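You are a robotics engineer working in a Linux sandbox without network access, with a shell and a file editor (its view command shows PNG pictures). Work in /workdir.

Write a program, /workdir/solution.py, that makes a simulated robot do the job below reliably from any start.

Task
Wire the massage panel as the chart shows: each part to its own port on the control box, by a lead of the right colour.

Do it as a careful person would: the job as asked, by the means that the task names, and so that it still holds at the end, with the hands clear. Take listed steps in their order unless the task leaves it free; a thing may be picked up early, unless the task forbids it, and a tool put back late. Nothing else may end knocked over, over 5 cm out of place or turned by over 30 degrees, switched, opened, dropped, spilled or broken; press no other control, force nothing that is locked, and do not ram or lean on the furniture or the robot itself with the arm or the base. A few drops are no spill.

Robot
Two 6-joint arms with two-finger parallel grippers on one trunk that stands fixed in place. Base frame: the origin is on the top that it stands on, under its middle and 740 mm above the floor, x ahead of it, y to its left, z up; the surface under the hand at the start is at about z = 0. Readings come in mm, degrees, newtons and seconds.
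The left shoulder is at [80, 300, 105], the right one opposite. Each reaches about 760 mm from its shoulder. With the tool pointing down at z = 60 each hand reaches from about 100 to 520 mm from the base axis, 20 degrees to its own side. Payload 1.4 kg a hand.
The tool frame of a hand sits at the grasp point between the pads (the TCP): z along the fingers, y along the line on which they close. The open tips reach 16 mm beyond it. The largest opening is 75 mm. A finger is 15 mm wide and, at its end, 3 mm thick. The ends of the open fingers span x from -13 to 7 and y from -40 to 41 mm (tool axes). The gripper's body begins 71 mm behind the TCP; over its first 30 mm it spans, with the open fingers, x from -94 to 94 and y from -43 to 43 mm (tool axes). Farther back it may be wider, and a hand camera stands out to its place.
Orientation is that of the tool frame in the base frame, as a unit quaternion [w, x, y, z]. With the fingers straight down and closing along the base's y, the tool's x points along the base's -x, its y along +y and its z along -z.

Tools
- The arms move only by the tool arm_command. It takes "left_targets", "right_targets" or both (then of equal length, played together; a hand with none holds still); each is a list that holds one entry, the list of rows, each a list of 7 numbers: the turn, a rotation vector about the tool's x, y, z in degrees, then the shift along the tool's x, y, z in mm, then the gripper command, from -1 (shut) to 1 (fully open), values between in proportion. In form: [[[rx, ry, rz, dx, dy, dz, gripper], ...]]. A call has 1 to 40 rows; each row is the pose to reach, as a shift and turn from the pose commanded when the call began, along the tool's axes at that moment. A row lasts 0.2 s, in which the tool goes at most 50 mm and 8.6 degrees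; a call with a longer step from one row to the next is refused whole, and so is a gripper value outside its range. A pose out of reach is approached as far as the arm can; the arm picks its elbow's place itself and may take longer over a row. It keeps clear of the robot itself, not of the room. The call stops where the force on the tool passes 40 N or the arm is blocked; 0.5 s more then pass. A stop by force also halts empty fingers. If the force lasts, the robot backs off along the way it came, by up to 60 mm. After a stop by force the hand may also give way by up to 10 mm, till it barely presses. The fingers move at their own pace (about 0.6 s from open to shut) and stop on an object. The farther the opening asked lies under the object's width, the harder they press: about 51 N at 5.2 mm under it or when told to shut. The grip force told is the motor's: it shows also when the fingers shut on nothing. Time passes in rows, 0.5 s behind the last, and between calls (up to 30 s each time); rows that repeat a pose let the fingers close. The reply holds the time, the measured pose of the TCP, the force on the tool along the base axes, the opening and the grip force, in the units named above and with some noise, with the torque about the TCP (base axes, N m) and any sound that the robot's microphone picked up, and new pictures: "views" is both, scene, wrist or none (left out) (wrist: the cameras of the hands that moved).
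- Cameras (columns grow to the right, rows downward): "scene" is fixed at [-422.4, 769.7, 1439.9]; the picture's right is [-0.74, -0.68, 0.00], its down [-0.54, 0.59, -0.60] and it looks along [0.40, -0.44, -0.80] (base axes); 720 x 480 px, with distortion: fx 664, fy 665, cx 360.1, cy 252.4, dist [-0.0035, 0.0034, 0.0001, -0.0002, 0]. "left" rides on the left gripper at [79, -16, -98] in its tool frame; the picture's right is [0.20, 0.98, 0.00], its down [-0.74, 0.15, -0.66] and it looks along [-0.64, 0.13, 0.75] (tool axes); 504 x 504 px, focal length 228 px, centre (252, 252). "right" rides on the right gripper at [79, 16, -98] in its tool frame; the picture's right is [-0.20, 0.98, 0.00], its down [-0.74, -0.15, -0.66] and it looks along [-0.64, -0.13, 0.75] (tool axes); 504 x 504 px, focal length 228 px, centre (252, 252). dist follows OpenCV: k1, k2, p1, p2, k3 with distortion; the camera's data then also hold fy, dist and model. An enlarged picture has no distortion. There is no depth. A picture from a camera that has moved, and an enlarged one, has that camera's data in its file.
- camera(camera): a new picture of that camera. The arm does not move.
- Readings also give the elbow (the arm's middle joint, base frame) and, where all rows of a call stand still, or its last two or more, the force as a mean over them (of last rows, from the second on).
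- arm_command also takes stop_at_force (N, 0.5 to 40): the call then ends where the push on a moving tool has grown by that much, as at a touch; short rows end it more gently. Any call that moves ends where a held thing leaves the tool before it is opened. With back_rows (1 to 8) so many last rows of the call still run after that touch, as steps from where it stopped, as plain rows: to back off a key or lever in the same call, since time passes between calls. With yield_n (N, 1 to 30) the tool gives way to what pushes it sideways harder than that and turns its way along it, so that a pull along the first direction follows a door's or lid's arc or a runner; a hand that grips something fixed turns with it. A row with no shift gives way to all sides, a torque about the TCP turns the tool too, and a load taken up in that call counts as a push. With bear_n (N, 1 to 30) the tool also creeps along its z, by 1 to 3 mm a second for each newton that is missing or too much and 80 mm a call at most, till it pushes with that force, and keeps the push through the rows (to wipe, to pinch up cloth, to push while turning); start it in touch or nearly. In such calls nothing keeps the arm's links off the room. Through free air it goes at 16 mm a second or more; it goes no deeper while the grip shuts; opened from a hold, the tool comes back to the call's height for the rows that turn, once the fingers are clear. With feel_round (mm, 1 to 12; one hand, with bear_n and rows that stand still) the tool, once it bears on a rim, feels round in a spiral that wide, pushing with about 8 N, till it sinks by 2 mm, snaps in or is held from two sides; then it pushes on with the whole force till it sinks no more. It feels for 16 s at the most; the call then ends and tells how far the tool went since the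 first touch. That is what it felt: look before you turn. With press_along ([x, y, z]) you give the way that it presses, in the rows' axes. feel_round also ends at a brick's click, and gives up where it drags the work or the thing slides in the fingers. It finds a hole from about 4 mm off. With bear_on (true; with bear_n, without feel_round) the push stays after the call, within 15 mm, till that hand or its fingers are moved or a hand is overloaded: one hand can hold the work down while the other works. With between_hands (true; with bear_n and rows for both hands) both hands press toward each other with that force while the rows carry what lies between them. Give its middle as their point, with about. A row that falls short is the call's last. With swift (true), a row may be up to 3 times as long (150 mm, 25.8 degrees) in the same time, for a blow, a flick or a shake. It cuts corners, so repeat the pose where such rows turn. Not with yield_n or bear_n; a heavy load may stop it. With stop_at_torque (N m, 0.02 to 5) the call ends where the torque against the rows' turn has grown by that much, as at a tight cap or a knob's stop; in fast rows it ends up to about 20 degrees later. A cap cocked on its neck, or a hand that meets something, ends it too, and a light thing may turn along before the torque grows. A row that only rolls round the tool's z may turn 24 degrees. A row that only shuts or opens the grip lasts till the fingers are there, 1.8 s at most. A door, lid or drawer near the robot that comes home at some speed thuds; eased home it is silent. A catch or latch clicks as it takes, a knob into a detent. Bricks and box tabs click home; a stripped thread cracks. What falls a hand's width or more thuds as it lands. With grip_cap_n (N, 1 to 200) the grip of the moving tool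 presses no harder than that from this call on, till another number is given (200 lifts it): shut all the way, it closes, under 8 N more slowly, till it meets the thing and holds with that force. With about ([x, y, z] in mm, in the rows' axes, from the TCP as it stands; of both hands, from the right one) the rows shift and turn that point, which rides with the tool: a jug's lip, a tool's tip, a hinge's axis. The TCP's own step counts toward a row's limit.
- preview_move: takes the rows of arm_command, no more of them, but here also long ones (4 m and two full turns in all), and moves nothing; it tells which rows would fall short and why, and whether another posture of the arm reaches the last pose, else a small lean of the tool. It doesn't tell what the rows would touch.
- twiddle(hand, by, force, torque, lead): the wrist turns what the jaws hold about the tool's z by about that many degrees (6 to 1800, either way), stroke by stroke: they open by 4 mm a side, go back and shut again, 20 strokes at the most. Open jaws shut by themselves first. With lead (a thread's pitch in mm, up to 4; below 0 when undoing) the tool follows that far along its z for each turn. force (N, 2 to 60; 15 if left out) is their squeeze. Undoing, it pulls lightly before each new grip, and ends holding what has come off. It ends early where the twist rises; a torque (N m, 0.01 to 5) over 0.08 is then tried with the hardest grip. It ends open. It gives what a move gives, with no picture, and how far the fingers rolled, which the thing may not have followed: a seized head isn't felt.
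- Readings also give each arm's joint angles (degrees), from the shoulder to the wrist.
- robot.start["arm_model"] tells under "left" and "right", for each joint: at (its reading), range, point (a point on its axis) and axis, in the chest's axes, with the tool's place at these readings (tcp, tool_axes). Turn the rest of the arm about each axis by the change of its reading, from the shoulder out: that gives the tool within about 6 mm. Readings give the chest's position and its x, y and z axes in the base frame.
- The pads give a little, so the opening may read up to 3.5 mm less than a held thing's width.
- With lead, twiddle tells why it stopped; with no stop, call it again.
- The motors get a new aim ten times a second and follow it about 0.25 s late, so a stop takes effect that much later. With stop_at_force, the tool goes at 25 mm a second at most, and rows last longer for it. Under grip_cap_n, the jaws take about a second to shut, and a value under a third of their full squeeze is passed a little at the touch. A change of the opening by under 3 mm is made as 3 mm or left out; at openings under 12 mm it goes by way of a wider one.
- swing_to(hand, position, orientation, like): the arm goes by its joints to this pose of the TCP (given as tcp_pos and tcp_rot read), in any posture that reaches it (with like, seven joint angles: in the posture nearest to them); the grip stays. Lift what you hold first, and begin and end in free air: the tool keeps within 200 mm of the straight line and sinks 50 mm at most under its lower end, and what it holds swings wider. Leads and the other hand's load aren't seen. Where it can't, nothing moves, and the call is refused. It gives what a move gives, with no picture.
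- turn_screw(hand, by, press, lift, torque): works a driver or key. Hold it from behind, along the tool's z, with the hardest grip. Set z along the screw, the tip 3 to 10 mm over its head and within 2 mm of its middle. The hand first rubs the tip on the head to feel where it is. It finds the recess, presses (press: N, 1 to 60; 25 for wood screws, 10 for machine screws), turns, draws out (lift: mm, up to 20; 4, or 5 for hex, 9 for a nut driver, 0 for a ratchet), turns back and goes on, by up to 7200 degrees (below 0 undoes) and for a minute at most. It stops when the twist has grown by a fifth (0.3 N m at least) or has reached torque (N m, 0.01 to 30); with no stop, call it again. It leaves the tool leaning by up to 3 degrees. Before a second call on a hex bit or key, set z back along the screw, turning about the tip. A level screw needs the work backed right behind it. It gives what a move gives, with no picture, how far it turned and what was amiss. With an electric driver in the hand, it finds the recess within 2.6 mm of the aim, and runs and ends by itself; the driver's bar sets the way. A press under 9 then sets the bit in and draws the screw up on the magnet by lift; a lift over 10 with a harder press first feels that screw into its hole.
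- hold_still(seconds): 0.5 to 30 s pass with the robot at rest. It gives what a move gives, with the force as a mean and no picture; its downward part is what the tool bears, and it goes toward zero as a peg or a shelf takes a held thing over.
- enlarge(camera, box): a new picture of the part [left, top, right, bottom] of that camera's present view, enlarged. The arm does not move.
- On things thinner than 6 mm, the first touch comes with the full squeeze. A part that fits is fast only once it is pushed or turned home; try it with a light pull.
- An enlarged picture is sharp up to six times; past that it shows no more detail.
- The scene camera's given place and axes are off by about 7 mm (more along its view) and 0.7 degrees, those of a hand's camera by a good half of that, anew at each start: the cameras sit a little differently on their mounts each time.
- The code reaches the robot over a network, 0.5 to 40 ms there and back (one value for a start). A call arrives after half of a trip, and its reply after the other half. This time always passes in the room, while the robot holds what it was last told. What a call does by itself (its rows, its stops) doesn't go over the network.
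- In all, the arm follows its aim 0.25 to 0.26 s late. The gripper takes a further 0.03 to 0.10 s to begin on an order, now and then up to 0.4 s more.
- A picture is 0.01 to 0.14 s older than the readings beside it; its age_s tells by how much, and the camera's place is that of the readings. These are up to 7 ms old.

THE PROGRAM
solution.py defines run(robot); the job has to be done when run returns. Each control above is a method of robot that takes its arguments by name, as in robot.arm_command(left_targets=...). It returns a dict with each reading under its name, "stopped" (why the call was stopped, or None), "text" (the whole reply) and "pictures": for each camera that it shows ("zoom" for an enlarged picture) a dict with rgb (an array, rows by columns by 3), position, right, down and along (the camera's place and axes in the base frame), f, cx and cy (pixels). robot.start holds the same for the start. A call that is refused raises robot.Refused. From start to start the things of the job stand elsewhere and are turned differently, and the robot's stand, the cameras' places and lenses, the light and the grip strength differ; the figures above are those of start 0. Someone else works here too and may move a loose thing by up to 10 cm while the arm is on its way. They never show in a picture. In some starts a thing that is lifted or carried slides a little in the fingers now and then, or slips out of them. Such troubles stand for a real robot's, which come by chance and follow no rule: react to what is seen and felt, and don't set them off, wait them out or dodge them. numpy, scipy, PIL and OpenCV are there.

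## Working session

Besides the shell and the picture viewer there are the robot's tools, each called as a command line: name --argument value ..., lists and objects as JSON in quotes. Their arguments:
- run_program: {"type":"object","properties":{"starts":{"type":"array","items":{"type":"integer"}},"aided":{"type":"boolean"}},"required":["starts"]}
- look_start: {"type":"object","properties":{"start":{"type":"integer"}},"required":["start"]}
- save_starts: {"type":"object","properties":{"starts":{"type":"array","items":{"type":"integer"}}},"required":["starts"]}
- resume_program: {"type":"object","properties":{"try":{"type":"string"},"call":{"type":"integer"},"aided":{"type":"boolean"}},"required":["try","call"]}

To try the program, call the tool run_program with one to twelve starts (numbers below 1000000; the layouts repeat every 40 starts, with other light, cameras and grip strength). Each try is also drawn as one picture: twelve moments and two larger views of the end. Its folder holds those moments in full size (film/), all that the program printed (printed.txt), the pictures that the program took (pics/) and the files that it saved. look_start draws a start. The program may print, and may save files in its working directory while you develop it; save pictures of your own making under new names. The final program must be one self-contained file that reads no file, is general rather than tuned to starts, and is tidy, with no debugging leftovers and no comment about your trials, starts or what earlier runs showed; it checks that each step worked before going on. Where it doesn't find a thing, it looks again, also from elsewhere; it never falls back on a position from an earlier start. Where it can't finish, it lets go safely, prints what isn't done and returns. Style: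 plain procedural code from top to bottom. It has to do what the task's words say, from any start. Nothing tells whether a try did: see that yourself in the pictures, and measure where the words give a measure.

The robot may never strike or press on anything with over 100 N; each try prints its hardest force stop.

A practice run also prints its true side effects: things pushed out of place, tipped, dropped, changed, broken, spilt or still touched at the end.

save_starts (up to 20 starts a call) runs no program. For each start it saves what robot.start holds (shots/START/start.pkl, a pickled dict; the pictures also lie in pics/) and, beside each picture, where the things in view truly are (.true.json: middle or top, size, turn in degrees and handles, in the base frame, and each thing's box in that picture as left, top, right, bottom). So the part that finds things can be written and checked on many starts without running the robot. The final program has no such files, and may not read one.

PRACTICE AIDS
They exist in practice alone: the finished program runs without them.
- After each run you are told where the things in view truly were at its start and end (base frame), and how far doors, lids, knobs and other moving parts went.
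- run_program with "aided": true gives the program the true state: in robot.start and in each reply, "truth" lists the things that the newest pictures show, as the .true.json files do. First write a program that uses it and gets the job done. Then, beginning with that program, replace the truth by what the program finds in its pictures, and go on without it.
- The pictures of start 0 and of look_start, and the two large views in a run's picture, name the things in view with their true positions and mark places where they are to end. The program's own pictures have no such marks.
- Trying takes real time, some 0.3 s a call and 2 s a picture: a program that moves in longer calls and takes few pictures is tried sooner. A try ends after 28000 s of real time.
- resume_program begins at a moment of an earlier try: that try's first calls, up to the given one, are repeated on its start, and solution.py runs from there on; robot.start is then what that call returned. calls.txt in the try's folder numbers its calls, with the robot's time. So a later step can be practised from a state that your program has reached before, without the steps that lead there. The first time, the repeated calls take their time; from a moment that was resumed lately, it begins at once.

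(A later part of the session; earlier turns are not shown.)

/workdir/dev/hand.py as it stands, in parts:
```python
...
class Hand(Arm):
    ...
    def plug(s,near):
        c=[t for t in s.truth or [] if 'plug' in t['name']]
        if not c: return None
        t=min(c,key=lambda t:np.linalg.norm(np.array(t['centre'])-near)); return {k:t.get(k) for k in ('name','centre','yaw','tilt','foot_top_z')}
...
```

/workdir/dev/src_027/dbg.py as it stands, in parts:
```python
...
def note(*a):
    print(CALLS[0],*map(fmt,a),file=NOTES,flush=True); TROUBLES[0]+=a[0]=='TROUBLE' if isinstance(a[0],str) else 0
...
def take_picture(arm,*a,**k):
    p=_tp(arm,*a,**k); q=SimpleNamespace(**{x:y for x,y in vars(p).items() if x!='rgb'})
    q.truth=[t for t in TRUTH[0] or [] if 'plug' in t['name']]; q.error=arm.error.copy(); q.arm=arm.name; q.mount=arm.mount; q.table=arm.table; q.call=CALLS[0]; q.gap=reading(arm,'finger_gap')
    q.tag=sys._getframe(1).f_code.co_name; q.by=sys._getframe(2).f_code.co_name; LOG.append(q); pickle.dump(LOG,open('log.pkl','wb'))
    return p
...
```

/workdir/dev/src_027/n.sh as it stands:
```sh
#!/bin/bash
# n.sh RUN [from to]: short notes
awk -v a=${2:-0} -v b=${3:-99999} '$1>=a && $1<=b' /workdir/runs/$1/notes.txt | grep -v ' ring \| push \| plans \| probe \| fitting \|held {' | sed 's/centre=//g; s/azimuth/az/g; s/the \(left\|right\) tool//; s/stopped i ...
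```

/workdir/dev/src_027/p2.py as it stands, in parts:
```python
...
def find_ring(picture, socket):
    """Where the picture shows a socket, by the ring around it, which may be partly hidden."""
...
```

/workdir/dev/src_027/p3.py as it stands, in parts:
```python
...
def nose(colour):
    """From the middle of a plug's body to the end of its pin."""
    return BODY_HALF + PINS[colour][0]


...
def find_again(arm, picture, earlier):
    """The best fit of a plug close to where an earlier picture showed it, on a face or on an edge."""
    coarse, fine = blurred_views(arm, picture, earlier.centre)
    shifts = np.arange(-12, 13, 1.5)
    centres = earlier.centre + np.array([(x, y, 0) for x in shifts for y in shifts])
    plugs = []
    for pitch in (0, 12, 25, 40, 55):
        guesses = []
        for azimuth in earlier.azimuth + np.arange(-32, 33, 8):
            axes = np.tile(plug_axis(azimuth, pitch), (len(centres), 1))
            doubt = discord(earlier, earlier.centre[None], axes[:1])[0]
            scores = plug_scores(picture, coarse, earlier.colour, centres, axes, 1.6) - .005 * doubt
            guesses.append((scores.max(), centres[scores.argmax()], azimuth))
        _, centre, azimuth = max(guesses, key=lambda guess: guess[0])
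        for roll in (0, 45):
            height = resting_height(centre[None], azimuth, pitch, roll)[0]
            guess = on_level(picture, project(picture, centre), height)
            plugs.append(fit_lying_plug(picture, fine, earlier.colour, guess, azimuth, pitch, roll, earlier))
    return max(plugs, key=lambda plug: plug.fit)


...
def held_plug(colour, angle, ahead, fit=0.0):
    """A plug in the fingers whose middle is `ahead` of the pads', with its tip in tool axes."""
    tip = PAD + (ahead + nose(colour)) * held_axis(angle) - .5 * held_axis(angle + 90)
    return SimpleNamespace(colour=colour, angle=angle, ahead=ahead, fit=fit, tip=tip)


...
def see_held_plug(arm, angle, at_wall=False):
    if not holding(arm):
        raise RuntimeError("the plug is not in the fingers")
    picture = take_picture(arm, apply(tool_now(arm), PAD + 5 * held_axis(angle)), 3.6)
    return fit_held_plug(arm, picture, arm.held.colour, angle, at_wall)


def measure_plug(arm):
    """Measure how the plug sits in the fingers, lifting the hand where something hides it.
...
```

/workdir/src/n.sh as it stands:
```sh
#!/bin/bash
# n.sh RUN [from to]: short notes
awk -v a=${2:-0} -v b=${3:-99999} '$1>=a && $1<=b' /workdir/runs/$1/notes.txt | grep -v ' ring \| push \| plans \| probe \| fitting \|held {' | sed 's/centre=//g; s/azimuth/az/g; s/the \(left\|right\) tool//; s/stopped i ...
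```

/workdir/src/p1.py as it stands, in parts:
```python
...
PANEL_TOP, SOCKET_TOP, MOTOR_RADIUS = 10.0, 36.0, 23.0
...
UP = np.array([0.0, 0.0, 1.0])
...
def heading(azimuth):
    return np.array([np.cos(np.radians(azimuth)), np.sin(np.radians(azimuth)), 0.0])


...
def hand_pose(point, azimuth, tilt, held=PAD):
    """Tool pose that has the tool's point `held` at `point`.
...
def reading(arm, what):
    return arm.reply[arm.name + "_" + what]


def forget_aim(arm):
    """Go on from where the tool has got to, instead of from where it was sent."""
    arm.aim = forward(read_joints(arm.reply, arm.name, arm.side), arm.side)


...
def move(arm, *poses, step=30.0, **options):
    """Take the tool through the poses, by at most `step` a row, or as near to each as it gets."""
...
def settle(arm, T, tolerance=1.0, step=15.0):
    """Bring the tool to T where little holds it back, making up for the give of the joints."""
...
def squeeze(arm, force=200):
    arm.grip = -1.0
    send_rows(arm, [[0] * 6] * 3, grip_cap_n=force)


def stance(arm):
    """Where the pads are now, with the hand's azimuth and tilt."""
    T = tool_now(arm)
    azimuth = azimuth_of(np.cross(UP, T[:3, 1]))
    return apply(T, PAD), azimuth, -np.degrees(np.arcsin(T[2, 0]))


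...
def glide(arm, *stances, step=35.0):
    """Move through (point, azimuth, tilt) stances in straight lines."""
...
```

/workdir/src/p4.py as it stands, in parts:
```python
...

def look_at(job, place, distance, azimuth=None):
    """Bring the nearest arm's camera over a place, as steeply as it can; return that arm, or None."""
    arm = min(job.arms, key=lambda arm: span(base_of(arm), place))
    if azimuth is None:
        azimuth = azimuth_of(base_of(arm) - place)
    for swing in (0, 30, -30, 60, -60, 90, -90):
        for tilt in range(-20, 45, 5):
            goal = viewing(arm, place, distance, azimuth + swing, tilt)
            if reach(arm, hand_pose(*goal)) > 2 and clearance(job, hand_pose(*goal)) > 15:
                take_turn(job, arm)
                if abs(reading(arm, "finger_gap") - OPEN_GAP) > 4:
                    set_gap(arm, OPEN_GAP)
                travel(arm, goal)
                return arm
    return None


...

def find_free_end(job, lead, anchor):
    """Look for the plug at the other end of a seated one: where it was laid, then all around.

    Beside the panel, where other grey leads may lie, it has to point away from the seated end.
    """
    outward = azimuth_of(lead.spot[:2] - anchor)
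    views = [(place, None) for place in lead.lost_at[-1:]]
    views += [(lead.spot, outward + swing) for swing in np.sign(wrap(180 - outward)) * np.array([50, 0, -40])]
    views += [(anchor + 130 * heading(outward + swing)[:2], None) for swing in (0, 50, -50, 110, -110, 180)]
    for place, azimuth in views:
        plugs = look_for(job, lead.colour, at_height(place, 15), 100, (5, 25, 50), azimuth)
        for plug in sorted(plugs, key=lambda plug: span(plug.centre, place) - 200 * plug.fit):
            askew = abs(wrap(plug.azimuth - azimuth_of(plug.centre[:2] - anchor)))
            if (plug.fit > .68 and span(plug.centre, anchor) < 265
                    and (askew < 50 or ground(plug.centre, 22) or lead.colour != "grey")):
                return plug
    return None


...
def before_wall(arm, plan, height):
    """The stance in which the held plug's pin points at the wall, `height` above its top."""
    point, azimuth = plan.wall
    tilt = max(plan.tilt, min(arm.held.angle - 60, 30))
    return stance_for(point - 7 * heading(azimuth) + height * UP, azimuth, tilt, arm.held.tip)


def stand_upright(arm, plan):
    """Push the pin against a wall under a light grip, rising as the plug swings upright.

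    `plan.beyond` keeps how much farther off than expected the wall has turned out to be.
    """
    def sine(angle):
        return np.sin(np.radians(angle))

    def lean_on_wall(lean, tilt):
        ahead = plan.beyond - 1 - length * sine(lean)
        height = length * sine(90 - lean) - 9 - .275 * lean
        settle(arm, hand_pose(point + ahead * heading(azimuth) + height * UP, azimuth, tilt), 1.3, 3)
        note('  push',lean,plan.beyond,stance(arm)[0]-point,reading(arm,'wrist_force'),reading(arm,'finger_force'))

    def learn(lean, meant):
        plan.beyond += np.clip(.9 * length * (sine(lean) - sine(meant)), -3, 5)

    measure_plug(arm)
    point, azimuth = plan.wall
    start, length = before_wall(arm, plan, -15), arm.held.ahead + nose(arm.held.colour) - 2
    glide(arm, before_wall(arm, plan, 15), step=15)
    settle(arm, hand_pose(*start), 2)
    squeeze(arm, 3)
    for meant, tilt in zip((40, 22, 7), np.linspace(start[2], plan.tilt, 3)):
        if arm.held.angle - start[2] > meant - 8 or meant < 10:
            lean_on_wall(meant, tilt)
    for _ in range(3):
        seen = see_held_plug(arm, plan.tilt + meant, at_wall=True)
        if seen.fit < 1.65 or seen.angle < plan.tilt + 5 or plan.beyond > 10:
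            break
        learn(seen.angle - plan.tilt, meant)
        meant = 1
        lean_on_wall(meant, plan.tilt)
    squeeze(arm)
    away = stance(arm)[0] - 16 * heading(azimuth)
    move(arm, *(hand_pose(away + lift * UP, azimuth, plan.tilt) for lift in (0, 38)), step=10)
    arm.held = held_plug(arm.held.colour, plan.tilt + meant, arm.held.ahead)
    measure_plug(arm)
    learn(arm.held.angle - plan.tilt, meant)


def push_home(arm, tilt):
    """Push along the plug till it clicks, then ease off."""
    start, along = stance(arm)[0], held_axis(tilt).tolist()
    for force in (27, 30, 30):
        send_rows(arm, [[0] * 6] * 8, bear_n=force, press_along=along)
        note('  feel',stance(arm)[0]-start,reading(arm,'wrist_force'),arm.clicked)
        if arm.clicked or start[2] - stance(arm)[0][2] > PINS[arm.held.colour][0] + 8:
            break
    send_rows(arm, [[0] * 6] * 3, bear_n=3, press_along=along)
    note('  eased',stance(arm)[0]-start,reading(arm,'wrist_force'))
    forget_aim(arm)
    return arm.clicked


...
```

```bash
cd /workdir/src; python3 - <<'E'
def sub(f,a,b):
    s=open(f).read(); assert s.count(a)==1,(f,a,s.count(a)); open(f,'w').write(s.replace(a,b))
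s=open('p4.py').read()
a=s.index('def stand_upright'); b=s.index('def push_home')
s=s[:a]+'''def stand_upright(arm, plan):
    """Push the pin against a motor's side under a light grip, rising as the plug swings upright.

    `plan.beyond` keeps how much farther off than it looks that wall has turned out to be.
    """
    def sine(angle):
        return np.sin(np.radians(angle))

    def lean_on_wall(lean, tilt):
        ahead = plan.beyond - 1 - length * sine(lean)
        height = length * sine(90 - lean) - 9 - .275 * lean
        forget_aim(arm)
        move(arm, hand_pose(point + ahead * inward + height * UP, azimuth, tilt), step=3)
        note('  push',lean,plan.beyond,(stance(arm)[0]-point)@inward-ahead,stance(arm)[0][2]-point[2]-height,reading(arm,'wrist_force'),reading(arm,'finger_force'))
        return stance(arm)[0]

    def learn(lean):
        plan.beyond += np.clip(.9 * ((pads - point) @ inward + 1 + length * sine(lean) - plan.beyond), -4, 5)

    measure_plug(arm)
    point, azimuth = plan.wall
    inward, length = heading(azimuth), arm.held.ahead + nose(arm.held.colour) - 2
    start = before_wall(arm, plan, -15)
    glide(arm, before_wall(arm, plan, 15), step=15)
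    settle(arm, hand_pose(*start), 2)
    squeeze(arm, 3)
    for lean, tilt in zip((40, 27, 15), np.linspace(start[2], plan.tilt, 3)):
        if arm.held.angle - start[2] > lean - 8 or lean < 20:
            lean_on_wall(lean, tilt)
    motor = point + MOTOR_RADIUS * inward
    point = point + ((find_ring(take_picture(arm, motor, 3.6), motor) - motor) @ inward - 2.2) * inward
    for lean in (6, 2, 2, 2):
        pads = lean_on_wall(lean, plan.tilt)
        seen = see_held_plug(arm, plan.tilt + lean, at_wall=True)
        if seen.fit < 1.65 or seen.angle < plan.tilt + 6 or plan.beyond > 10:
            break
        learn(seen.angle - plan.tilt)
    squeeze(arm)
    move(arm, *(hand_pose(pads - 16 * inward + lift * UP, azimuth, plan.tilt) for lift in (0, 38)), step=10)
    arm.held = held_plug(arm.held.colour, plan.tilt + lean, arm.held.ahead)
    measure_plug(arm)
    learn(arm.held.angle - plan.tilt)


'''+s[b:]
open('p4.py','w').write(s)

sub('p4.py','''def look_at(job, place, distance, azimuth=None):
    """Bring the nearest arm's camera over a place, as steeply as it can; return that arm, or None."""''','''def look_at(job, place, distance, azimuth=None, least_tilt=-20):
    """Bring the nearest arm's camera over a place, as steeply as it may; return that arm, or None."""''')
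sub('p4.py','for tilt in range(-20, 45, 5):','for tilt in range(least_tilt, 45, 5):')
sub('p4.py','''def find_free_end(job, lead, anchor):''','''def check_pitch(job, plug):
    """From above, a flat plug can pass for a steep one; a look from its side tells which it is."""
    azimuth = min(plug.azimuth + 90, plug.azimuth - 90, key=lambda azimuth: heading(azimuth)[0])
    arm = plug.pitch > 12 and look_at(job, plug.centre, 200, azimuth, 20)
    if not arm:
        return plug
    again = find_again(arm, take_picture(arm, plug.centre, 3), plug)
    note(' side',plug,again)
    return again if again.fit > .65 else plug


def find_free_end(job, lead, anchor):''')
sub('p4.py','''lead.colour != "grey")):
                return plug
''','''lead.colour != "grey")):
                return check_pitch(job, plug)
''')
sub('p3.py','shifts = np.arange(-12, 13, 1.5)','shifts = np.arange(-15, 16, 1.5)')
E
cat > piv.py <<'E'
import re,sys,glob
for run in sys.argv[1:]:
    L=open(f'/workdir/runs/{run}/notes.txt').read().split('\n'); print('##',run); cur=None; name=''; prev=''
    for i,l in enumerate(L):
        if '=====' in l: name=' '.join(l.split()[2:4])
        m=re.search(r'push (\S+) (\S+) (\S+) (\S+) \[.*\] (\S+)',l)
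        h=re.search(r'angle=(\S+) ahead=(\S+) fit=(\S+)} tilt (\S+) \[(\d*)',l)
        if m:
            if cur is None: cur=f'{l.split()[0]} {name} [{prev}]'
            if float(m[1])<10: cur+=f' >{float(m[2]):.0f}({float(m[3]):+.0f})'
        elif h:
            prev=f'{float(h[1]):.0f}:{float(h[4]):.0f}/{h[5]}a{float(h[2]):.0f}f{float(h[3]):.1f}'
            if cur is not None: cur+=(' ' if ' push ' in L[i-1] else ' => ')+prev
        elif cur and ' ring ' in l: pass
        elif cur: print(cur); cur=None
E
LIMIT=5 ./mk 0 && echo ok
```

```text
ok
```

run_program --starts '[7,8,9,10,11,12,23,43,46,59,85,120]' --aided true

```text
start 7: the program ran to its end; ended at 945 s after 626 calls; force stops 2, the hardest at 48 N; side effects: none; picture: runs/028_start7/film.png
truly, at the start (base frame, mm): grey lead middle [391.0, 288.0, 3.0]; grey plug middle [248.0, 288.0, 6.0], turned -90.0 degrees; grey plug middle [535.0, 288.0, 6.0], turned -90.0 degrees; grey lead middle [391.0, -152.0, 3.0]; grey plug middle [248.0, -152.0, 6.0], turned -90.0 degrees; grey plug middle [535.0, -152.0, 6.0], turned -90.0 degrees; grey lead middle [321.0, 401.0, 3.0]; grey plug middle [465.0, 406.0, 6.0], turned -88.0 degrees; grey lead middle [417.0, -242.0, 3.0]; grey plug middle [276.0, -272.0, 6.0], turned -78.0 degrees; grey plug middle [558.0, -213.0, 6.0], turned -78.0 degrees; red lead middle [391.0, 326.0, 3.0]; red plug middle [248.0, 326.0, 6.0], turned -90.0 degrees; red plug middle [535.0, 326.0, 6.0], turned -90.0 degrees; blue lead middle [391.0, -190.0, 3.0]; blue plug middle [245.0, -190.0, 6.0], turned -90.0 degrees
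truly, at the end (base frame, mm): grey lead middle [440.0, 173.0, 62.0]; grey plug middle [427.0, 116.0, 47.0], turned -10.0 degrees; grey plug middle [496.0, 213.0, 47.0], turned -16.0 degrees; grey lead middle [391.0, -156.0, 3.0]; grey plug middle [535.0, -152.0, 6.0], turned -88.0 degrees; grey lead middle [421.0, -15.0, 45.0]; grey plug middle [427.0, 84.0, 48.0], turned -162.0 degrees; grey plug middle [390.0, -128.0, 9.0], turned -51.0 degrees; grey lead middle [417.0, -242.0, 3.0]; grey plug middle [276.0, -272.0, 6.0], turned -78.0 degrees; grey plug middle [558.0, -213.0, 6.0], turned -78.0 degrees; red lead middle [391.0, 325.0, 3.0]; red plug middle [247.0, 326.0, 6.0], turned -90.0 degrees; red plug middle [534.0, 326.0, 6.0], turned -86.0 degrees; blue lead middle [353.0, 100.0, 63.0]; blue plug middle [391.0, 68.0, 45.0], turned 4.0 degrees
M2: stopped in row 10 (right hand): the force on the tool passed its limit at 45 N (the readings are from after the stop); the commanded pose is now the measured one.
M2: the fingers missed the seated plug.
M2: the plug sits badly in the fingers.
M2: stopped in row 11 (right hand): the force on the tool passed its limit at 48 N (the readings are from after the stop); the commanded pose is now the measured one.
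M2: the fingers missed the plug.
enough

start 8: the program ran to its end; ended at 1217 s after 777 calls; force stops 0; side effects: none; picture: runs/028_start8/film.png
truly, at the start (base frame, mm): grey lead middle [356.0, 253.0, 3.0]; grey plug middle [212.0, 253.0, 6.0], turned -90.0 degrees; grey plug middle [500.0, 253.0, 6.0], turned -90.0 degrees; grey lead middle [356.0, -187.0, 3.0]; grey plug middle [500.0, -187.0, 6.0], turned -90.0 degrees; grey lead middle [449.0, 364.0, 3.0]; grey plug middle [305.0, 358.0, 6.0], turned -88.0 degrees; grey plug middle [592.0, 370.0, 6.0], turned -87.0 degrees; grey lead middle [316.0, -296.0, 3.0]; grey plug middle [174.0, -314.0, 6.0], turned -83.0 degrees; grey plug middle [459.0, -278.0, 6.0], turned -83.0 degrees; red lead middle [333.0, 329.0, 3.0]; red plug middle [194.0, 295.0, 6.0], turned -76.0 degrees; red plug middle [468.0, 377.0, 6.0], turned -66.0 degrees; blue lead middle [356.0, -225.0, 3.0]; blue plug middle [502.0, -225.0, 6.0], turned -90.0 degrees
truly, at the end (base frame, mm): grey lead middle [410.0, 139.0, 53.0]; grey plug middle [392.0, 81.0, 47.0], turned -20.0 degrees; grey plug middle [461.0, 178.0, 47.0], turned -15.0 degrees; grey lead middle [367.0, 103.0, 62.0]; grey plug middle [392.0, 17.0, 47.0], turned -2.0 degrees; grey plug middle [301.0, 178.0, 48.0], turned 30.0 degrees; grey lead middle [415.0, -38.0, 58.0]; grey plug middle [392.0, 49.0, 47.0], turned -161.0 degrees; grey plug middle [461.0, -112.0, 48.0], turned -68.0 degrees; grey lead middle [316.0, -296.0, 3.0]; grey plug middle [174.0, -314.0, 6.0], turned -83.0 degrees; grey plug middle [459.0, -278.0, 6.0], turned -83.0 degrees; red lead middle [432.0, 18.0, 65.0]; red plug middle [356.0, -3.0, 48.0], turned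 -80.0 degrees; red plug middle [476.0, 33.0, 47.0], turned 167.0 degrees; blue lead middle [342.0, 79.0, 65.0]
M4: the fingers missed the plug.
M4: the fingers missed the plug.
M4: the fingers missed the plug.
M4: no grey lead is in reach.
M4: no grey lead is in reach.
enough

start 9: the program ran to its end; ended at 438 s after 249 calls; force stops 0; side effects: none; picture: runs/028_start9/film.png
truly, at the start (base frame, mm): grey lead middle [391.0, 288.0, 3.0]; grey plug middle [248.0, 288.0, 6.0], turned -90.0 degrees; grey plug middle [535.0, 288.0, 6.0], turned -90.0 degrees; grey lead middle [391.0, -152.0, 3.0]; grey plug middle [248.0, -152.0, 6.0], turned -90.0 degrees; grey plug middle [535.0, -152.0, 6.0], turned -90.0 degrees; grey lead middle [388.0, 384.0, 3.0]; grey plug middle [531.0, 379.0, 6.0], turned -92.0 degrees; grey lead middle [341.0, -247.0, 3.0]; grey plug middle [202.0, -212.0, 6.0], turned -104.0 degrees; grey plug middle [481.0, -282.0, 6.0], turned -104.0 degrees; red lead middle [391.0, 326.0, 3.0]; red plug middle [248.0, 326.0, 6.0], turned -90.0 degrees; red plug middle [535.0, 326.0, 6.0], turned -90.0 degrees; blue lead middle [406.0, -205.0, 3.0]; blue plug middle [260.0, -196.0, 6.0], turned -93.0 degrees
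truly, at the end (base frame, mm): grey lead middle [391.0, 288.0, 3.0]; grey plug middle [248.0, 288.0, 6.0], turned -90.0 degrees; grey plug middle [535.0, 288.0, 6.0], turned -90.0 degrees; grey lead middle [391.0, -152.0, 3.0]; grey plug middle [248.0, -152.0, 6.0], turned -90.0 degrees; grey plug middle [535.0, -152.0, 6.0], turned -90.0 degrees; grey lead middle [388.0, 384.0, 3.0]; grey plug middle [531.0, 379.0, 6.0], turned -92.0 degrees; grey lead middle [341.0, -247.0, 3.0]; grey plug middle [202.0, -212.0, 6.0], turned -104.0 degrees; grey plug middle [481.0, -282.0, 6.0], turned -104.0 degrees; red lead middle [391.0, 326.0, 3.0]; red plug middle [535.0, 326.0, 6.0], turned -90.0 degrees; blue lead middle [406.0, -205.0, 3.0]; blue plug middle [260.0, -196.0, 6.0], turned -93.0 degrees; blue plug middle [552.0, -214.0, 6.0], turned -93.0 degrees
BATT: the plug can't be taken where it was seen.
BATT: the plug can't be taken where it was seen.
BATT: the plug can't be taken where it was seen.
BATT: the plug can't be taken where it was seen.
BATT: the free end can't be had.
enough

start 10: the program ran to its end; ended at 1183 s after 785 calls; force stops 0; side effects: none; picture: runs/028_start10/film.png
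truly, at the start (base frame, mm): grey lead middle [356.0, 253.0, 3.0]; grey plug middle [212.0, 253.0, 6.0], turned -90.0 degrees; grey plug middle [500.0, 253.0, 6.0], turned -90.0 degrees; grey lead middle [356.0, -187.0, 3.0]; grey plug middle [212.0, -187.0, 6.0], turned -90.0 degrees; grey plug middle [500.0, -187.0, 6.0], turned -90.0 degrees; grey lead middle [313.0, 372.0, 3.0]; grey plug middle [457.0, 377.0, 6.0], turned -88.0 degrees; grey lead middle [299.0, -296.0, 3.0]; grey plug middle [158.0, -267.0, 6.0], turned -102.0 degrees; grey plug middle [440.0, -326.0, 6.0], turned -102.0 degrees; red lead middle [345.0, 290.0, 3.0]; red plug middle [202.0, 282.0, 6.0], turned -87.0 degrees; red plug middle [489.0, 297.0, 6.0], turned -87.0 degrees; blue lead middle [343.0, -224.0, 3.0]; blue plug middle [197.0, -220.0, 6.0], turned -92.0 degrees
truly, at the end (base frame, mm): grey lead middle [408.0, 138.0, 58.0]; grey plug middle [392.0, 81.0, 47.0], turned -11.0 degrees; grey plug middle [461.0, 178.0, 47.0], turned -17.0 degrees; grey lead middle [437.0, -24.0, 70.0]; grey plug middle [392.0, 49.0, 47.0], turned -90.0 degrees; grey plug middle [461.0, -112.0, 47.0], turned -68.0 degrees; grey lead middle [313.0, 372.0, 3.0]; grey plug middle [457.0, 377.0, 6.0], turned -88.0 degrees; grey lead middle [359.0, 105.0, 76.0]; grey plug middle [392.0, 17.0, 47.0], turned 0.0 degrees; grey plug middle [301.0, 178.0, 48.0], turned -60.0 degrees; red lead middle [437.0, 7.0, 64.0]; red plug middle [356.0, -3.0, 47.0], turned -169.0 degrees; red plug middle [476.0, 33.0, 47.0], turned 147.0 degrees; blue lead middle [328.0, 79.0, 67.0]; blue plug middle [356.0, 33.0, 45.0], turned 3.0 degrees
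M2: the fingers missed the plug.
M2: the fingers missed the plug.
M2: the fingers missed the plug.
M3: stopped in row 4 (left hand): the held thing left the tool; the commanded pose is now the measured one.
M4: no grey lead is in reach.
enough

start 11: the program ran to its end; ended at 1508 s after 1029 calls; force stops 0; side effects: none; picture: runs/028_start11/film.png
truly, at the start (base frame, mm): grey lead middle [356.0, 253.0, 3.0]; grey plug middle [212.0, 253.0, 6.0], turned -90.0 degrees; grey plug middle [500.0, 253.0, 6.0], turned -90.0 degrees; grey lead middle [356.0, -187.0, 3.0]; grey plug middle [500.0, -187.0, 6.0], turned -90.0 degrees; grey lead middle [386.0, 364.0, 3.0]; grey plug middle [244.0, 341.0, 6.0], turned -81.0 degrees; grey plug middle [528.0, 386.0, 6.0], turned -81.0 degrees; grey lead middle [341.0, -308.0, 3.0]; grey plug middle [205.0, -260.0, 6.0], turned -110.0 degrees; grey plug middle [476.0, -357.0, 6.0], turned -110.0 degrees; red lead middle [356.0, 291.0, 3.0]; red plug middle [212.0, 291.0, 6.0], turned -90.0 degrees; red plug middle [500.0, 291.0, 6.0], turned -90.0 degrees; blue lead middle [342.0, -221.0, 3.0]; blue plug middle [488.0, -226.0, 6.0], turned -92.0 degrees
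truly, at the end (base frame, mm): grey lead middle [409.0, 140.0, 59.0]; grey plug middle [388.0, 83.0, 47.0], turned -21.0 degrees; grey plug middle [460.0, 178.0, 47.0], turned -19.0 degrees; grey lead middle [366.0, 107.0, 77.0]; grey plug middle [387.0, 19.0, 47.0], turned -4.0 degrees; grey plug middle [300.0, 182.0, 47.0], turned 29.0 degrees; grey lead middle [427.0, -25.0, 62.0]; grey plug middle [387.0, 51.0, 47.0], turned -163.0 degrees; grey plug middle [452.0, -112.0, 47.0], turned -160.0 degrees; grey lead middle [408.0, -107.0, 54.0]; grey plug middle [386.0, -14.0, 48.0], turned -149.0 degrees; grey plug middle [385.0, -227.0, 13.0], turned 152.0 degrees; red lead middle [421.0, 10.0, 58.0]; red plug middle [350.0, 0.0, 47.0], turned -170.0 degrees; red plug middle [471.0, 33.0, 48.0], turned -114.0 degrees; blue lead middle [336.0, 84.0, 64.0]
M1: the plug sits badly in the fingers.
HEAT: the plug did not go in.
M4: the plug can't be taken where it was seen.
M4: the plug did not go in.
M4: the plug did not go in.
enough

start 12: the program ran to its end; ended at 1005 s after 648 calls; force stops 0; side effects: none; picture: runs/028_start12/film.png
truly, at the start (base frame, mm): grey lead middle [356.0, 253.0, 3.0]; grey plug middle [212.0, 253.0, 6.0], turned -90.0 degrees; grey plug middle [500.0, 253.0, 6.0], turned -90.0 degrees; grey lead middle [356.0, -187.0, 3.0]; grey plug middle [212.0, -187.0, 6.0], turned -90.0 degrees; grey plug middle [500.0, -187.0, 6.0], turned -90.0 degrees; grey lead middle [392.0, 362.0, 3.0]; grey plug middle [252.0, 394.0, 6.0], turned -102.0 degrees; grey plug middle [533.0, 333.0, 6.0], turned -101.0 degrees; grey lead middle [365.0, -285.0, 3.0]; grey plug middle [222.0, -304.0, 6.0], turned -82.0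 degrees; grey plug middle [507.0, -266.0, 6.0], turned -82.0 degrees; red lead middle [287.0, 329.0, 3.0]; red plug middle [149.0, 291.0, 6.0], turned -75.0 degrees; red plug middle [426.0, 369.0, 6.0], turned -75.0 degrees; blue lead middle [289.0, -249.0, 3.0]
truly, at the end (base frame, mm): grey lead middle [415.0, 137.0, 59.0]; grey plug middle [392.0, 81.0, 47.0], turned -21.0 degrees; grey plug middle [461.0, 178.0, 47.0], turned -26.0 degrees; grey lead middle [362.0, 106.0, 70.0]; grey plug middle [392.0, 17.0, 47.0], turned 0.0 degrees; grey plug middle [301.0, 178.0, 47.0], turned 30.0 degrees; grey lead middle [413.0, -37.0, 64.0]; grey plug middle [392.0, 49.0, 47.0], turned -160.0 degrees; grey plug middle [461.0, -112.0, 47.0], turned -68.0 degrees; grey lead middle [364.0, -284.0, 3.0]; grey plug middle [222.0, -304.0, 6.0], turned -82.0 degrees; grey plug middle [507.0, -265.0, 6.0], turned -84.0 degrees; red lead middle [294.0, 283.0, 3.0]; red plug middle [151.0, 292.0, 6.0], turned -94.0 degrees; red plug middle [435.0, 258.0, 6.0], turned -106.0 degrees; blue lead middle [341.0, 79.0, 65.0]
BATT: the plug sits badly in the fingers.
HEAT: the fingers missed the plug.
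HEAT: the fingers missed the plug.
HEAT: the fingers missed the plug.
HEAT: no red lead is in reach.
enough

start 23: the program ran to its end; ended at 1432 s after 982 calls; force stops 0; side effects: none; picture: runs/028_start23/film.png
truly, at the start (base frame, mm): grey lead middle [356.0, 606.0, 3.0]; grey plug middle [212.0, 606.0, 6.0], turned -90.0 degrees; grey plug middle [500.0, 606.0, 6.0], turned -90.0 degrees; grey lead middle [356.0, 166.0, 3.0]; grey plug middle [212.0, 166.0, 6.0], turned -90.0 degrees; grey plug middle [500.0, 166.0, 6.0], turned -90.0 degrees; grey lead middle [297.0, 705.0, 3.0]; grey plug middle [154.0, 722.0, 6.0], turned -97.0 degrees; grey plug middle [439.0, 688.0, 6.0], turned -97.0 degrees; grey lead middle [266.0, 58.0, 3.0]; grey plug middle [123.0, 62.0, 6.0], turned -92.0 degrees; grey plug middle [410.0, 54.0, 6.0], turned -92.0 degrees; red lead middle [344.0, 652.0, 3.0]; red plug middle [200.0, 650.0, 6.0], turned -89.0 degrees; red plug middle [488.0, 653.0, 6.0], turned -89.0 degrees; blue lead middle [347.0, 111.0, 3.0]
truly, at the end (base frame, mm): grey lead middle [412.0, 474.0, 59.0]; grey plug middle [374.0, 427.0, 47.0], turned 3.0 degrees; grey plug middle [434.0, 530.0, 47.0], turned 31.0 degrees; grey lead middle [429.0, 319.0, 71.0]; grey plug middle [376.0, 395.0, 47.0], turned -154.0 degrees; grey plug middle [459.0, 241.0, 47.0], turned -173.0 degrees; grey lead middle [331.0, 448.0, 70.0]; grey plug middle [379.0, 363.0, 50.0], turned 4.0 degrees; grey plug middle [275.0, 516.0, 48.0], turned 34.0 degrees; grey lead middle [363.0, 264.0, 72.0]; grey plug middle [382.0, 331.0, 47.0], turned -154.0 degrees; grey plug middle [300.0, 227.0, 47.0], turned 141.0 degrees; red lead middle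 [412.0, 331.0, 89.0]; red plug middle [345.0, 340.0, 47.0], turned -164.0 degrees; red plug middle [462.0, 386.0, 47.0], turned -8.0 degrees; blue lead middle [297.0, 397.0, 52.0]
HAND: the free end can't be had.
HAND: the plug did not go in.
All seven parts are wired.

start 43: the program ran to its end; ended at 1462 s after 1019 calls; force stops 0; side effects: none; picture: runs/028_start43/film.png
truly, at the start (base frame, mm): grey lead middle [391.0, 218.0, 3.0]; grey plug middle [248.0, 217.0, 6.0], turned -90.0 degrees; grey plug middle [535.0, 217.0, 6.0], turned -90.0 degrees; grey lead middle [391.0, -222.0, 3.0]; grey plug middle [535.0, -223.0, 6.0], turned -90.0 degrees; grey lead middle [440.0, 324.0, 3.0]; grey plug middle [300.0, 356.0, 6.0], turned -103.0 degrees; grey plug middle [580.0, 291.0, 6.0], turned -103.0 degrees; grey lead middle [373.0, -307.0, 3.0]; grey plug middle [230.0, -301.0, 6.0], turned -92.0 degrees; grey plug middle [517.0, -313.0, 6.0], turned -92.0 degrees; red lead middle [391.0, 256.0, 3.0]; red plug middle [248.0, 256.0, 6.0], turned -90.0 degrees; red plug middle [535.0, 256.0, 6.0], turned -90.0 degrees; blue lead middle [391.0, -260.0, 3.0]; blue plug middle [245.0, -261.0, 6.0], turned -90.0 degrees
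truly, at the end (base frame, mm): grey lead middle [475.0, 86.0, 102.0]; grey plug middle [425.0, 47.0, 47.0], turned -27.0 degrees; grey plug middle [496.0, 143.0, 47.0], turned -14.0 degrees; grey lead middle [378.0, 76.0, 66.0]; grey plug middle [424.0, -16.0, 48.0], turned 1.0 degrees; grey plug middle [336.0, 146.0, 47.0], turned 29.0 degrees; grey lead middle [448.0, -69.0, 63.0]; grey plug middle [424.0, 15.0, 47.0], turned -162.0 degrees; grey plug middle [491.0, -146.0, 48.0], turned -79.0 degrees; grey lead middle [401.0, -116.0, 72.0]; grey plug middle [423.0, -49.0, 47.0], turned -151.0 degrees; grey plug middle [331.0, -144.0, 47.0], turned 136.0 degrees; red lead middle [443.0, -10.0, 74.0]; red plug middle [387.0, -36.0, 49.0], turned -165.0 degrees; red plug middle [508.0, -2.0, 47.0], turned -115.0 degrees; blue lead middle [372.0, 49.0, 64.0]
HEAT: the plug did not go in.
HEAT: the plug did not go in.
HEAT: the plug did not go in.
All seven parts are wired.

start 46: the program ran to its end; ended at 1559 s after 1084 calls; force stops 0; side effects: none; picture: runs/028_start46/film.png
truly, at the start (base frame, mm): grey lead middle [391.0, 288.0, 3.0]; grey plug middle [248.0, 288.0, 6.0], turned -90.0 degrees; grey plug middle [535.0, 288.0, 6.0], turned -90.0 degrees; grey lead middle [391.0, -152.0, 3.0]; grey plug middle [248.0, -152.0, 6.0], turned -90.0 degrees; grey plug middle [535.0, -152.0, 6.0], turned -90.0 degrees; grey lead middle [341.0, 365.0, 3.0]; grey plug middle [197.0, 363.0, 6.0], turned -89.0 degrees; grey plug middle [485.0, 367.0, 6.0], turned -89.0 degrees; grey lead middle [382.0, -259.0, 3.0]; grey plug middle [238.0, -250.0, 6.0], turned -94.0 degrees; grey plug middle [525.0, -269.0, 6.0], turned -94.0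 degrees; red lead middle [391.0, 326.0, 3.0]; red plug middle [248.0, 326.0, 6.0], turned -90.0 degrees; red plug middle [535.0, 326.0, 6.0], turned -90.0 degrees; blue lead middle [391.0, -190.0, 3.0]
truly, at the end (base frame, mm): grey lead middle [434.0, 163.0, 63.0]; grey plug middle [418.0, 108.0, 48.0], turned -12.0 degrees; grey plug middle [494.0, 200.0, 47.0], turned -12.0 degrees; grey lead middle [396.0, 135.0, 76.0]; grey plug middle [414.0, 45.0, 47.0], turned -6.0 degrees; grey plug middle [334.0, 212.0, 47.0], turned 25.0 degrees; grey lead middle [439.0, -8.0, 65.0]; grey plug middle [415.0, 76.0, 47.0], turned -167.0 degrees; grey plug middle [473.0, -89.0, 47.0], turned -101.0 degrees; grey lead middle [386.0, -41.0, 77.0]; grey plug middle [412.0, 13.0, 48.0], turned 146.0 degrees; grey plug middle [314.0, -77.0, 48.0], turned 42.0 degrees; red lead middle [444.0, 31.0, 58.0]; red plug middle [376.0, 27.0, 47.0], turned -172.0 degrees; red plug middle [498.0, 55.0, 47.0], turned -126.0 degrees; blue lead middle [366.0, 113.0, 65.0]
M1: the plug sits badly in the fingers.
HEAT: the plug did not go in.
M4: the plug did not go in.
M4: the plug did not go in.
All seven parts are wired.

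start 59: the program ran to its end; ended at 967 s after 683 calls; force stops 0; side effects: none; picture: runs/028_start59/film.png
truly, at the start (base frame, mm): grey lead middle [356.0, 606.0, 3.0]; grey plug middle [212.0, 606.0, 6.0], turned -90.0 degrees; grey plug middle [500.0, 606.0, 6.0], turned -90.0 degrees; grey lead middle [364.0, 164.0, 3.0]; grey plug middle [221.0, 159.0, 6.0], turned -88.0 degrees; grey plug middle [508.0, 168.0, 6.0], turned -88.0 degrees; grey lead middle [379.0, 676.0, 3.0]; grey plug middle [236.0, 688.0, 6.0], turned -95.0 degrees; grey plug middle [522.0, 663.0, 6.0], turned -95.0 degrees; grey lead middle [434.0, 70.0, 3.0]; grey plug middle [293.0, 41.0, 6.0], turned -79.0 degrees; grey plug middle [575.0, 98.0, 6.0], turned -79.0 degrees; red lead middle [356.0, 645.0, 3.0]; red plug middle [212.0, 644.0, 6.0], turned -90.0 degrees; red plug middle [500.0, 644.0, 6.0], turned -90.0 degrees; blue lead middle [343.0, 97.0, 3.0]
truly, at the end (base frame, mm): grey lead middle [447.0, 482.0, 80.0]; grey plug middle [392.0, 434.0, 47.0], turned -2.0 degrees; grey plug middle [461.0, 532.0, 47.0], turned 48.0 degrees; grey lead middle [435.0, 323.0, 70.0]; grey plug middle [392.0, 402.0, 47.0], turned -159.0 degrees; grey plug middle [461.0, 242.0, 48.0], turned -168.0 degrees; grey lead middle [355.0, 460.0, 70.0]; grey plug middle [392.0, 370.0, 47.0], turned 0.0 degrees; grey plug middle [301.0, 531.0, 47.0], turned 29.0 degrees; grey lead middle [371.0, 277.0, 66.0]; grey plug middle [392.0, 337.0, 50.0], turned -157.0 degrees; grey plug middle [301.0, 241.0, 47.0], turned 137.0 degrees; red lead middle [420.0, 347.0, 67.0]; red plug middle [356.0, 350.0, 47.0], turned -169.0 degrees; red plug middle [476.0, 386.0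, 48.0], turned -2.0 degrees; blue lead middle [325.0, 437.0, 69.0]
All seven parts are wired.

start 85: the program ran to its end; ended at 1233 s after 788 calls; force stops 0; side effects: none; picture: runs/028_start85/film.png
truly, at the start (base frame, mm): grey lead middle [356.0, 253.0, 3.0]; grey plug middle [212.0, 253.0, 6.0], turned -90.0 degrees; grey plug middle [500.0, 253.0, 6.0], turned -90.0 degrees; grey lead middle [356.0, -187.0, 3.0]; grey plug middle [500.0, -187.0, 6.0], turned -90.0 degrees; grey lead middle [356.0, 336.0, 4.0]; grey plug middle [214.0, 352.0, 6.0], turned -98.0 degrees; grey plug middle [500.0, 329.0, 6.0], turned -88.0 degrees; grey lead middle [310.0, -285.0, 3.0]; grey plug middle [166.0, -294.0, 6.0], turned -86.0 degrees; grey plug middle [453.0, -276.0, 6.0], turned -85.0 degrees; red lead middle [323.0, 323.0, 3.0]; red plug middle [189.0, 271.0, 6.0], turned -73.0 degrees; red plug middle [457.0, 370.0, 6.0], turned -79.0 degrees; blue lead middle [406.0, -254.0, 3.0]; blue plug middle [263.0, -227.0, 6.0], turned -102.0 degrees
truly, at the end (base frame, mm): grey lead middle [412.0, 139.0, 60.0]; grey plug middle [392.0, 81.0, 47.0], turned -20.0 degrees; grey plug middle [461.0, 178.0, 47.0], turned -16.0 degrees; grey lead middle [369.0, 105.0, 77.0]; grey plug middle [392.0, 17.0, 47.0], turned -1.0 degrees; grey plug middle [301.0, 178.0, 47.0], turned 30.0 degrees; grey lead middle [435.0, -24.0, 60.0]; grey plug middle [392.0, 49.0, 47.0], turned -160.0 degrees; grey plug middle [461.0, -112.0, 47.0], turned -157.0 degrees; grey lead middle [310.0, -285.0, 3.0]; grey plug middle [166.0, -294.0, 6.0], turned -86.0 degrees; grey plug middle [453.0, -276.0, 6.0], turned -85.0 degrees; red lead middle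 [432.0, 15.0, 61.0]; red plug middle [356.0, -3.0, 47.0], turned -169.0 degrees; red plug middle [476.0, 32.0, 48.0], turned 146.0 degrees; blue lead middle [341.0, 79.0, 64.0]
BATT: the plug sits badly in the fingers.
M4: the fingers missed the plug.
M4: the fingers missed the plug.
M4: the fingers missed the plug.
M4: no grey lead is in reach.
enough

start 120: the program ran to its end; ended at 783 s after 533 calls; force stops 0; side effects: none; picture: runs/028_start120/film.png
truly, at the start (base frame, mm): grey lead middle [356.0, 253.0, 3.0]; grey plug middle [500.0, 253.0, 6.0], turned -90.0 degrees; grey lead middle [356.0, -187.0, 3.0]; grey plug middle [212.0, -187.0, 6.0], turned -90.0 degrees; grey plug middle [500.0, -187.0, 6.0], turned -90.0 degrees; grey lead middle [319.0, 356.0, 3.0]; grey plug middle [177.0, 330.0, 6.0], turned -80.0 degrees; grey plug middle [460.0, 381.0, 6.0], turned -80.0 degrees; grey lead middle [302.0, -302.0, 3.0]; grey plug middle [159.0, -296.0, 6.0], turned -92.0 degrees; grey plug middle [446.0, -308.0, 6.0], turned -92.0 degrees; red lead middle [356.0, 291.0, 3.0]; red plug middle [212.0, 291.0, 6.0], turned -90.0 degrees; red plug middle [500.0, 291.0, 6.0], turned -90.0 degrees; blue lead middle [382.0, -230.0, 3.0]; blue plug middle [236.0, -226.0, 6.0], turned -92.0 degrees
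truly, at the end (base frame, mm): grey lead middle [413.0, 139.0, 60.0]; grey plug middle [392.0, 81.0, 47.0], turned -21.0 degrees; grey plug middle [461.0, 178.0, 47.0], turned -15.0 degrees; grey lead middle [440.0, -22.0, 76.0]; grey plug middle [392.0, 49.0, 48.0], turned -90.0 degrees; grey plug middle [461.0, -112.0, 47.0], turned -68.0 degrees; grey lead middle [319.0, 355.0, 3.0]; grey plug middle [177.0, 329.0, 6.0], turned -82.0 degrees; grey plug middle [460.0, 381.0, 6.0], turned -80.0 degrees; grey lead middle [302.0, -302.0, 3.0]; grey plug middle [159.0, -296.0, 6.0], turned -92.0 degrees; grey plug middle [446.0, -308.0, 6.0], turned -92.0 degrees; red lead middle [356.0, 291.0, 3.0]; red plug middle [212.0, 291.0, 6.0], turned -90.0 degrees; red plug middle [500.0, 291.0, 6.0], turned -90.0 degrees; blue lead middle [340.0, 79.0, 64.0]
M1: the plug sits badly in the fingers.
M2: the fingers missed the plug.
M2: the fingers missed the plug.
M2: the fingers missed the plug.
M3: the fingers missed the plug.
enough
```

```bash
cd /workdir/src; for s in 8 10 12 85 120; do echo "## $s"; grep -B9 -m1 'TROUBLE the fingers missed' ../runs/028_start$s/notes.txt | grep -v 'plans\|look\|=====\|panel\|held\|eased\|feel\|hop\|ring' | cut -c1-230; done
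```

```text
## 8
644 pick {centre=(-207.0 -347.9 6.4) azimuth=187.5 pitch=-1.02 roll=0 fit=0.85} {cost=0.00 point=(-200.1 -347.0 6.2) azimuth=187.5 tilt=-15 gap=28.0 back=7}
646   short [an: row 1 (row 1: the arm would meet the robot's body; short by 13.0 mm and 1.0 degrees)] pick
647   short [an: row 1 (row 1: the arm would meet the robot's body; short by 13.0 mm and 1.0 degrees)] pick
648   short [an: row 1 (row 1: the arm would meet the robot's body; short by 13.0 mm and 1.0 degrees)] pick
649   short [an: row 2 (row 2: the arm would meet the robot's body; short by 5.0 mm and 0.0 degrees)] first_end
649   probe (1.0 1.5 25.8) [0.10 0.20 0.30]
651   gap 0.00 46.0
651 TROUBLE the fingers missed the plug
## 10
338 pick {centre=(-212.6 335.2 5.6) azimuth=181.6 pitch=-1.16 roll=0 fit=0.79} {cost=0.00 point=(-205.6 335.4 5.4) azimuth=181.6 tilt=-15 gap=28.0 back=7}
340   short [n: row 1 (row 1: the arm would meet the robot's body; short by 7.0 mm and 0.0 degrees)] pick
341   short [n: row 1 (row 1: the arm would meet the robot's body; short by 7.0 mm and 0.0 degrees)] pick
342   short [n: row 1 (row 1: the arm would meet the robot's body; short by 7.0 mm and 0.0 degrees)] pick
343   short [n: row 2 (row 2: the arm would meet the robot's body; short by 5.0 mm and 0.0 degrees)] first_end
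343   probe (-0.7 0.2 19.1) [1.00 -0.90 -0.20]
345   gap 0.00 40.7
345 TROUBLE the fingers missed the plug
## 12
558   short [n: row 1 (row 1: the arm would meet the robot's body; short by 16.0 mm and 0.0 degrees)] pick
559   short [n: row 1 (row 1: the arm would meet the robot's body; short by 33.0 mm and 0.0 degrees)] glide
560   short [n: row 1 (row 1: the arm would meet the robot's body; short by 15.0 mm and 0.0 degrees)] pick
561   short [n: row 1 (row 1: the arm would meet the robot's body; short by 15.0 mm and 0.0 degrees)] pick
562   short [n: row 1 (row 1: the arm would meet the robot's body; short by 15.0 mm and 0.0 degrees)] pick
563   short [n: row 2 (row 2: the arm would meet the robot's body; short by 5.0 mm and 0.0 degrees)] first_end
563   probe (10.6 0.8 54.8) [-0.70 -0.10 -0.20]
564   short [n: row 1 (row 1: the arm would meet the robot's body; short by 11.0 mm and 0.0 degrees)] first_end
565   gap 0.00 45.8
565 TROUBLE the fingers missed the plug
## 85
691 pick {centre=(-215.8 -328.3 4.6) azimuth=184.3 pitch=-0.20 roll=0 fit=0.84} {cost=0.00 point=(-208.8 -327.8 4.5) azimuth=184.3 tilt=-15 gap=28.0 back=7}
692   short [an: row 1 (row 1: the arm would meet the robot's body; short by 8.0 mm and 0.0 degrees)] pick
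693   short [an: row 1 (row 1: the arm would meet the robot's body; short by 8.0 mm and 0.0 degrees)] pick
694   short [an: row 1 (row 1: the arm would meet the robot's body; short by 9.0 mm and 0.0 degrees)] pick
695   short [an: row 1 (row 1: the arm would meet the robot's body; short by 9.0 mm and 0.0 degrees)] pick
696   short [an: row 2 (row 2: the arm would meet the robot's body; short by 6.0 mm and 0.0 degrees)] first_end
696   probe (3.8 -0.2 31.0) [0.70 0.20 0.00]
697   short [an: row 1 (row 1: the arm would meet the robot's body; short by 4.0 mm and 0.0 degrees)] first_end
698   gap 0.00 42.0
698 TROUBLE the fingers missed the plug
## 120
359 pick {centre=(-206.9 297.6 5.8) azimuth=190.6 pitch=0.14 roll=0 fit=0.74} {cost=0.00 point=(-200.0 298.9 5.8) azimuth=190.6 tilt=-15 gap=28.0 back=7}
363   short [n: row 3 (row 3: the arm would meet the robot's body; short by 5.0 mm and 0.0 degrees)] first_end
363   probe (0.4 0.3 11.3) [3.3 0.00 2.5]
365   gap 0.00 39.6
365 TROUBLE the fingers missed the plug
```

```bash
cd /workdir/src; ./n.sh 028_start9 | cut -c1-250 | head -50
```

```text
47 panel (-0.0 -0.0) 0.00 0.71
47 ===== BATT 0 t 72.6
49  look left (-170.0 145.0 6.0) [{(-230.8 143.6 6.3) az=97.4 pitch=3.5 roll=0 fit=1.00}]
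51 pick {(-230.5 141.3 5.3) az=97.5 pitch=-0.65 roll=0 fit=1.03} {cost=0.00 point=(-229.5 134.4 5.2) az=97.5 tilt=-15 gap=28.0 back=7}
56   gap 11.1 51.1
58 wall [(-80.0 122.0 36.0) 90]
83   hop 0 aim (0.0 -7.5 -4.5) tip (-1.2 -8.3 0.5) miss (0.1 10.3) [0.10 0.70 9.7]
86   hop 1 aim (0.1 2.8 -4.0) tip (-0.3 2.0 -1.8) miss (0.0 -3.0) [1.6 -0.10 4.8]
87 [heard: snap]
87   feel (-1.6 -1.0 -10.3) [-1.7 5.4 25.5] True
88   eased (-0.6 -1.1 -7.0) [-1.5 2.0 5.4]
91 ===== BATT 1 t 137.1
96  look right (-10.0 -179.0 15.0) [{(-33.3 -170.5 18.7) az=302.8 pitch=18.7 roll=0 fit=1.08}]
98  side {(-33.3 -170.5 18.7) az=302.8 pitch=18.7 roll=0 fit=1.08} {(-29.7 -169.4 15.9) az=293.6 pitch=2.6 roll=0 fit=1.01}
98 free {(-29.7 -169.4 15.9) az=293.6 pitch=2.6 roll=0 fit=1.01} right {wall=[(-80.0 -122.0 36.0) 270] az=-135.0 tilt=17 cost=143.4}
101 pick {(-30.9 -168.3 16.7) az=291.7 pitch=-1.02 roll=0 fit=1.07} None
101 TROUBLE the plug can't be taken where it was seen
109 panel (-0.3 -0.1) -0.11 0.71
109 ===== BATT 1 t 176.0
113  look right (-10.0 -179.0 15.0) [{(-32.8 -171.5 18.8) az=303.3 pitch=19.0 roll=0 fit=1.04}]
115  side {(-32.8 -171.5 18.8) az=303.3 pitch=19.0 roll=0 fit=1.04} {(-30.0 -169.1 16.1) az=292.6 pitch=2.8 roll=0 fit=1.01}
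115 free {(-30.0 -169.1 16.1) az=292.6 pitch=2.8 roll=0 fit=1.01} right {wall=[(-80.0 -122.0 36.0) 270] az=-135.0 tilt=17 cost=143.4}
118 pick {(-31.0 -168.1 16.5) az=291.5 pitch=-1.32 roll=0 fit=1.07} None
118 TROUBLE the plug can't be taken where it was seen
125 panel (0.4 -0.1) 0.01 0.71
125 ===== BATT 1 t 212.2
129  look right (-10.0 -179.0 15.0) [{(-32.8 -170.6 18.8) az=303.2 pitch=19.1 roll=0 fit=1.07}]
131  side {(-32.8 -170.6 18.8) az=303.2 pitch=19.1 roll=0 fit=1.07} {(-30.9 -167.9 15.9) az=292.6 pitch=2.7 roll=0 fit=1.02}
131 free {(-30.9 -167.9 15.9) az=292.6 pitch=2.7 roll=0 fit=1.02} right {wall=[(-80.0 -122.0 36.0) 270] az=-135.0 tilt=17 cost=167.4}
134 pick {(-31.1 -168.0 15.8) az=291.6 pitch=-1.08 roll=0 fit=1.08} None
134 TROUBLE the plug can't be taken where it was seen
141 panel (0.4 0.3) 0.05 0.70
141 ===== BATT 1 t 248.4
145  look right (-10.0 -179.0 15.0) [{(-31.3 -170.5 16.0) az=292.3 pitch=1.13 roll=0 fit=1.09}]
147  look right (-10.0 -179.0 15.0) [{(-33.9 -171.9 15.9) az=292.1 pitch=-0.25 roll=0 fit=0.97}]
149  look right (-10.0 -179.0 15.0) [{(-33.0 -174.0 20.8) az=314.3 pitch=42.1 roll=0 fit=1.11}]
151  look right (-16.0 -93.7 15.0) [{(-30.4 -169.2 16.0) az=291.5 pitch=-0.26 roll=0 fit=1.06}]
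154  look left (80.2 -40.4 15.0) []
156  look left (-118.5 -54.3 15.0) [{(-24.7 -174.6 15.8) az=291.4 pitch=-0.42 roll=0 fit=0.73}]
158  look left (93.8 88.9 15.0) []
160  look left (-150.0 71.9 15.0) []
162  look left (-34.0 165.7 15.0) []
162 free None None None
169 [heard: pop]
181 panel (-0.4 -0.9) -0.11 0.69
181 ===== BATT 0 t 330.3
183  look left (-230.8 143.6 6.0) [{(-223.6 156.0 7.4) az=145.8 pitch=-10.3 roll=0 fit=0.70}]
185 pick {(-237.7 166.3 15.9) az=119.8 pitch=46.9 roll=0 fit=0.45} {cost=0.00 point=(-235.3 162.2 21.0) az=119.8 tilt=-15 gap=28.0 back=7}
185 TROUBLE the plug can't be taken where it was seen
191 panel (-1.0 -1.4) -0.25 0.71
```

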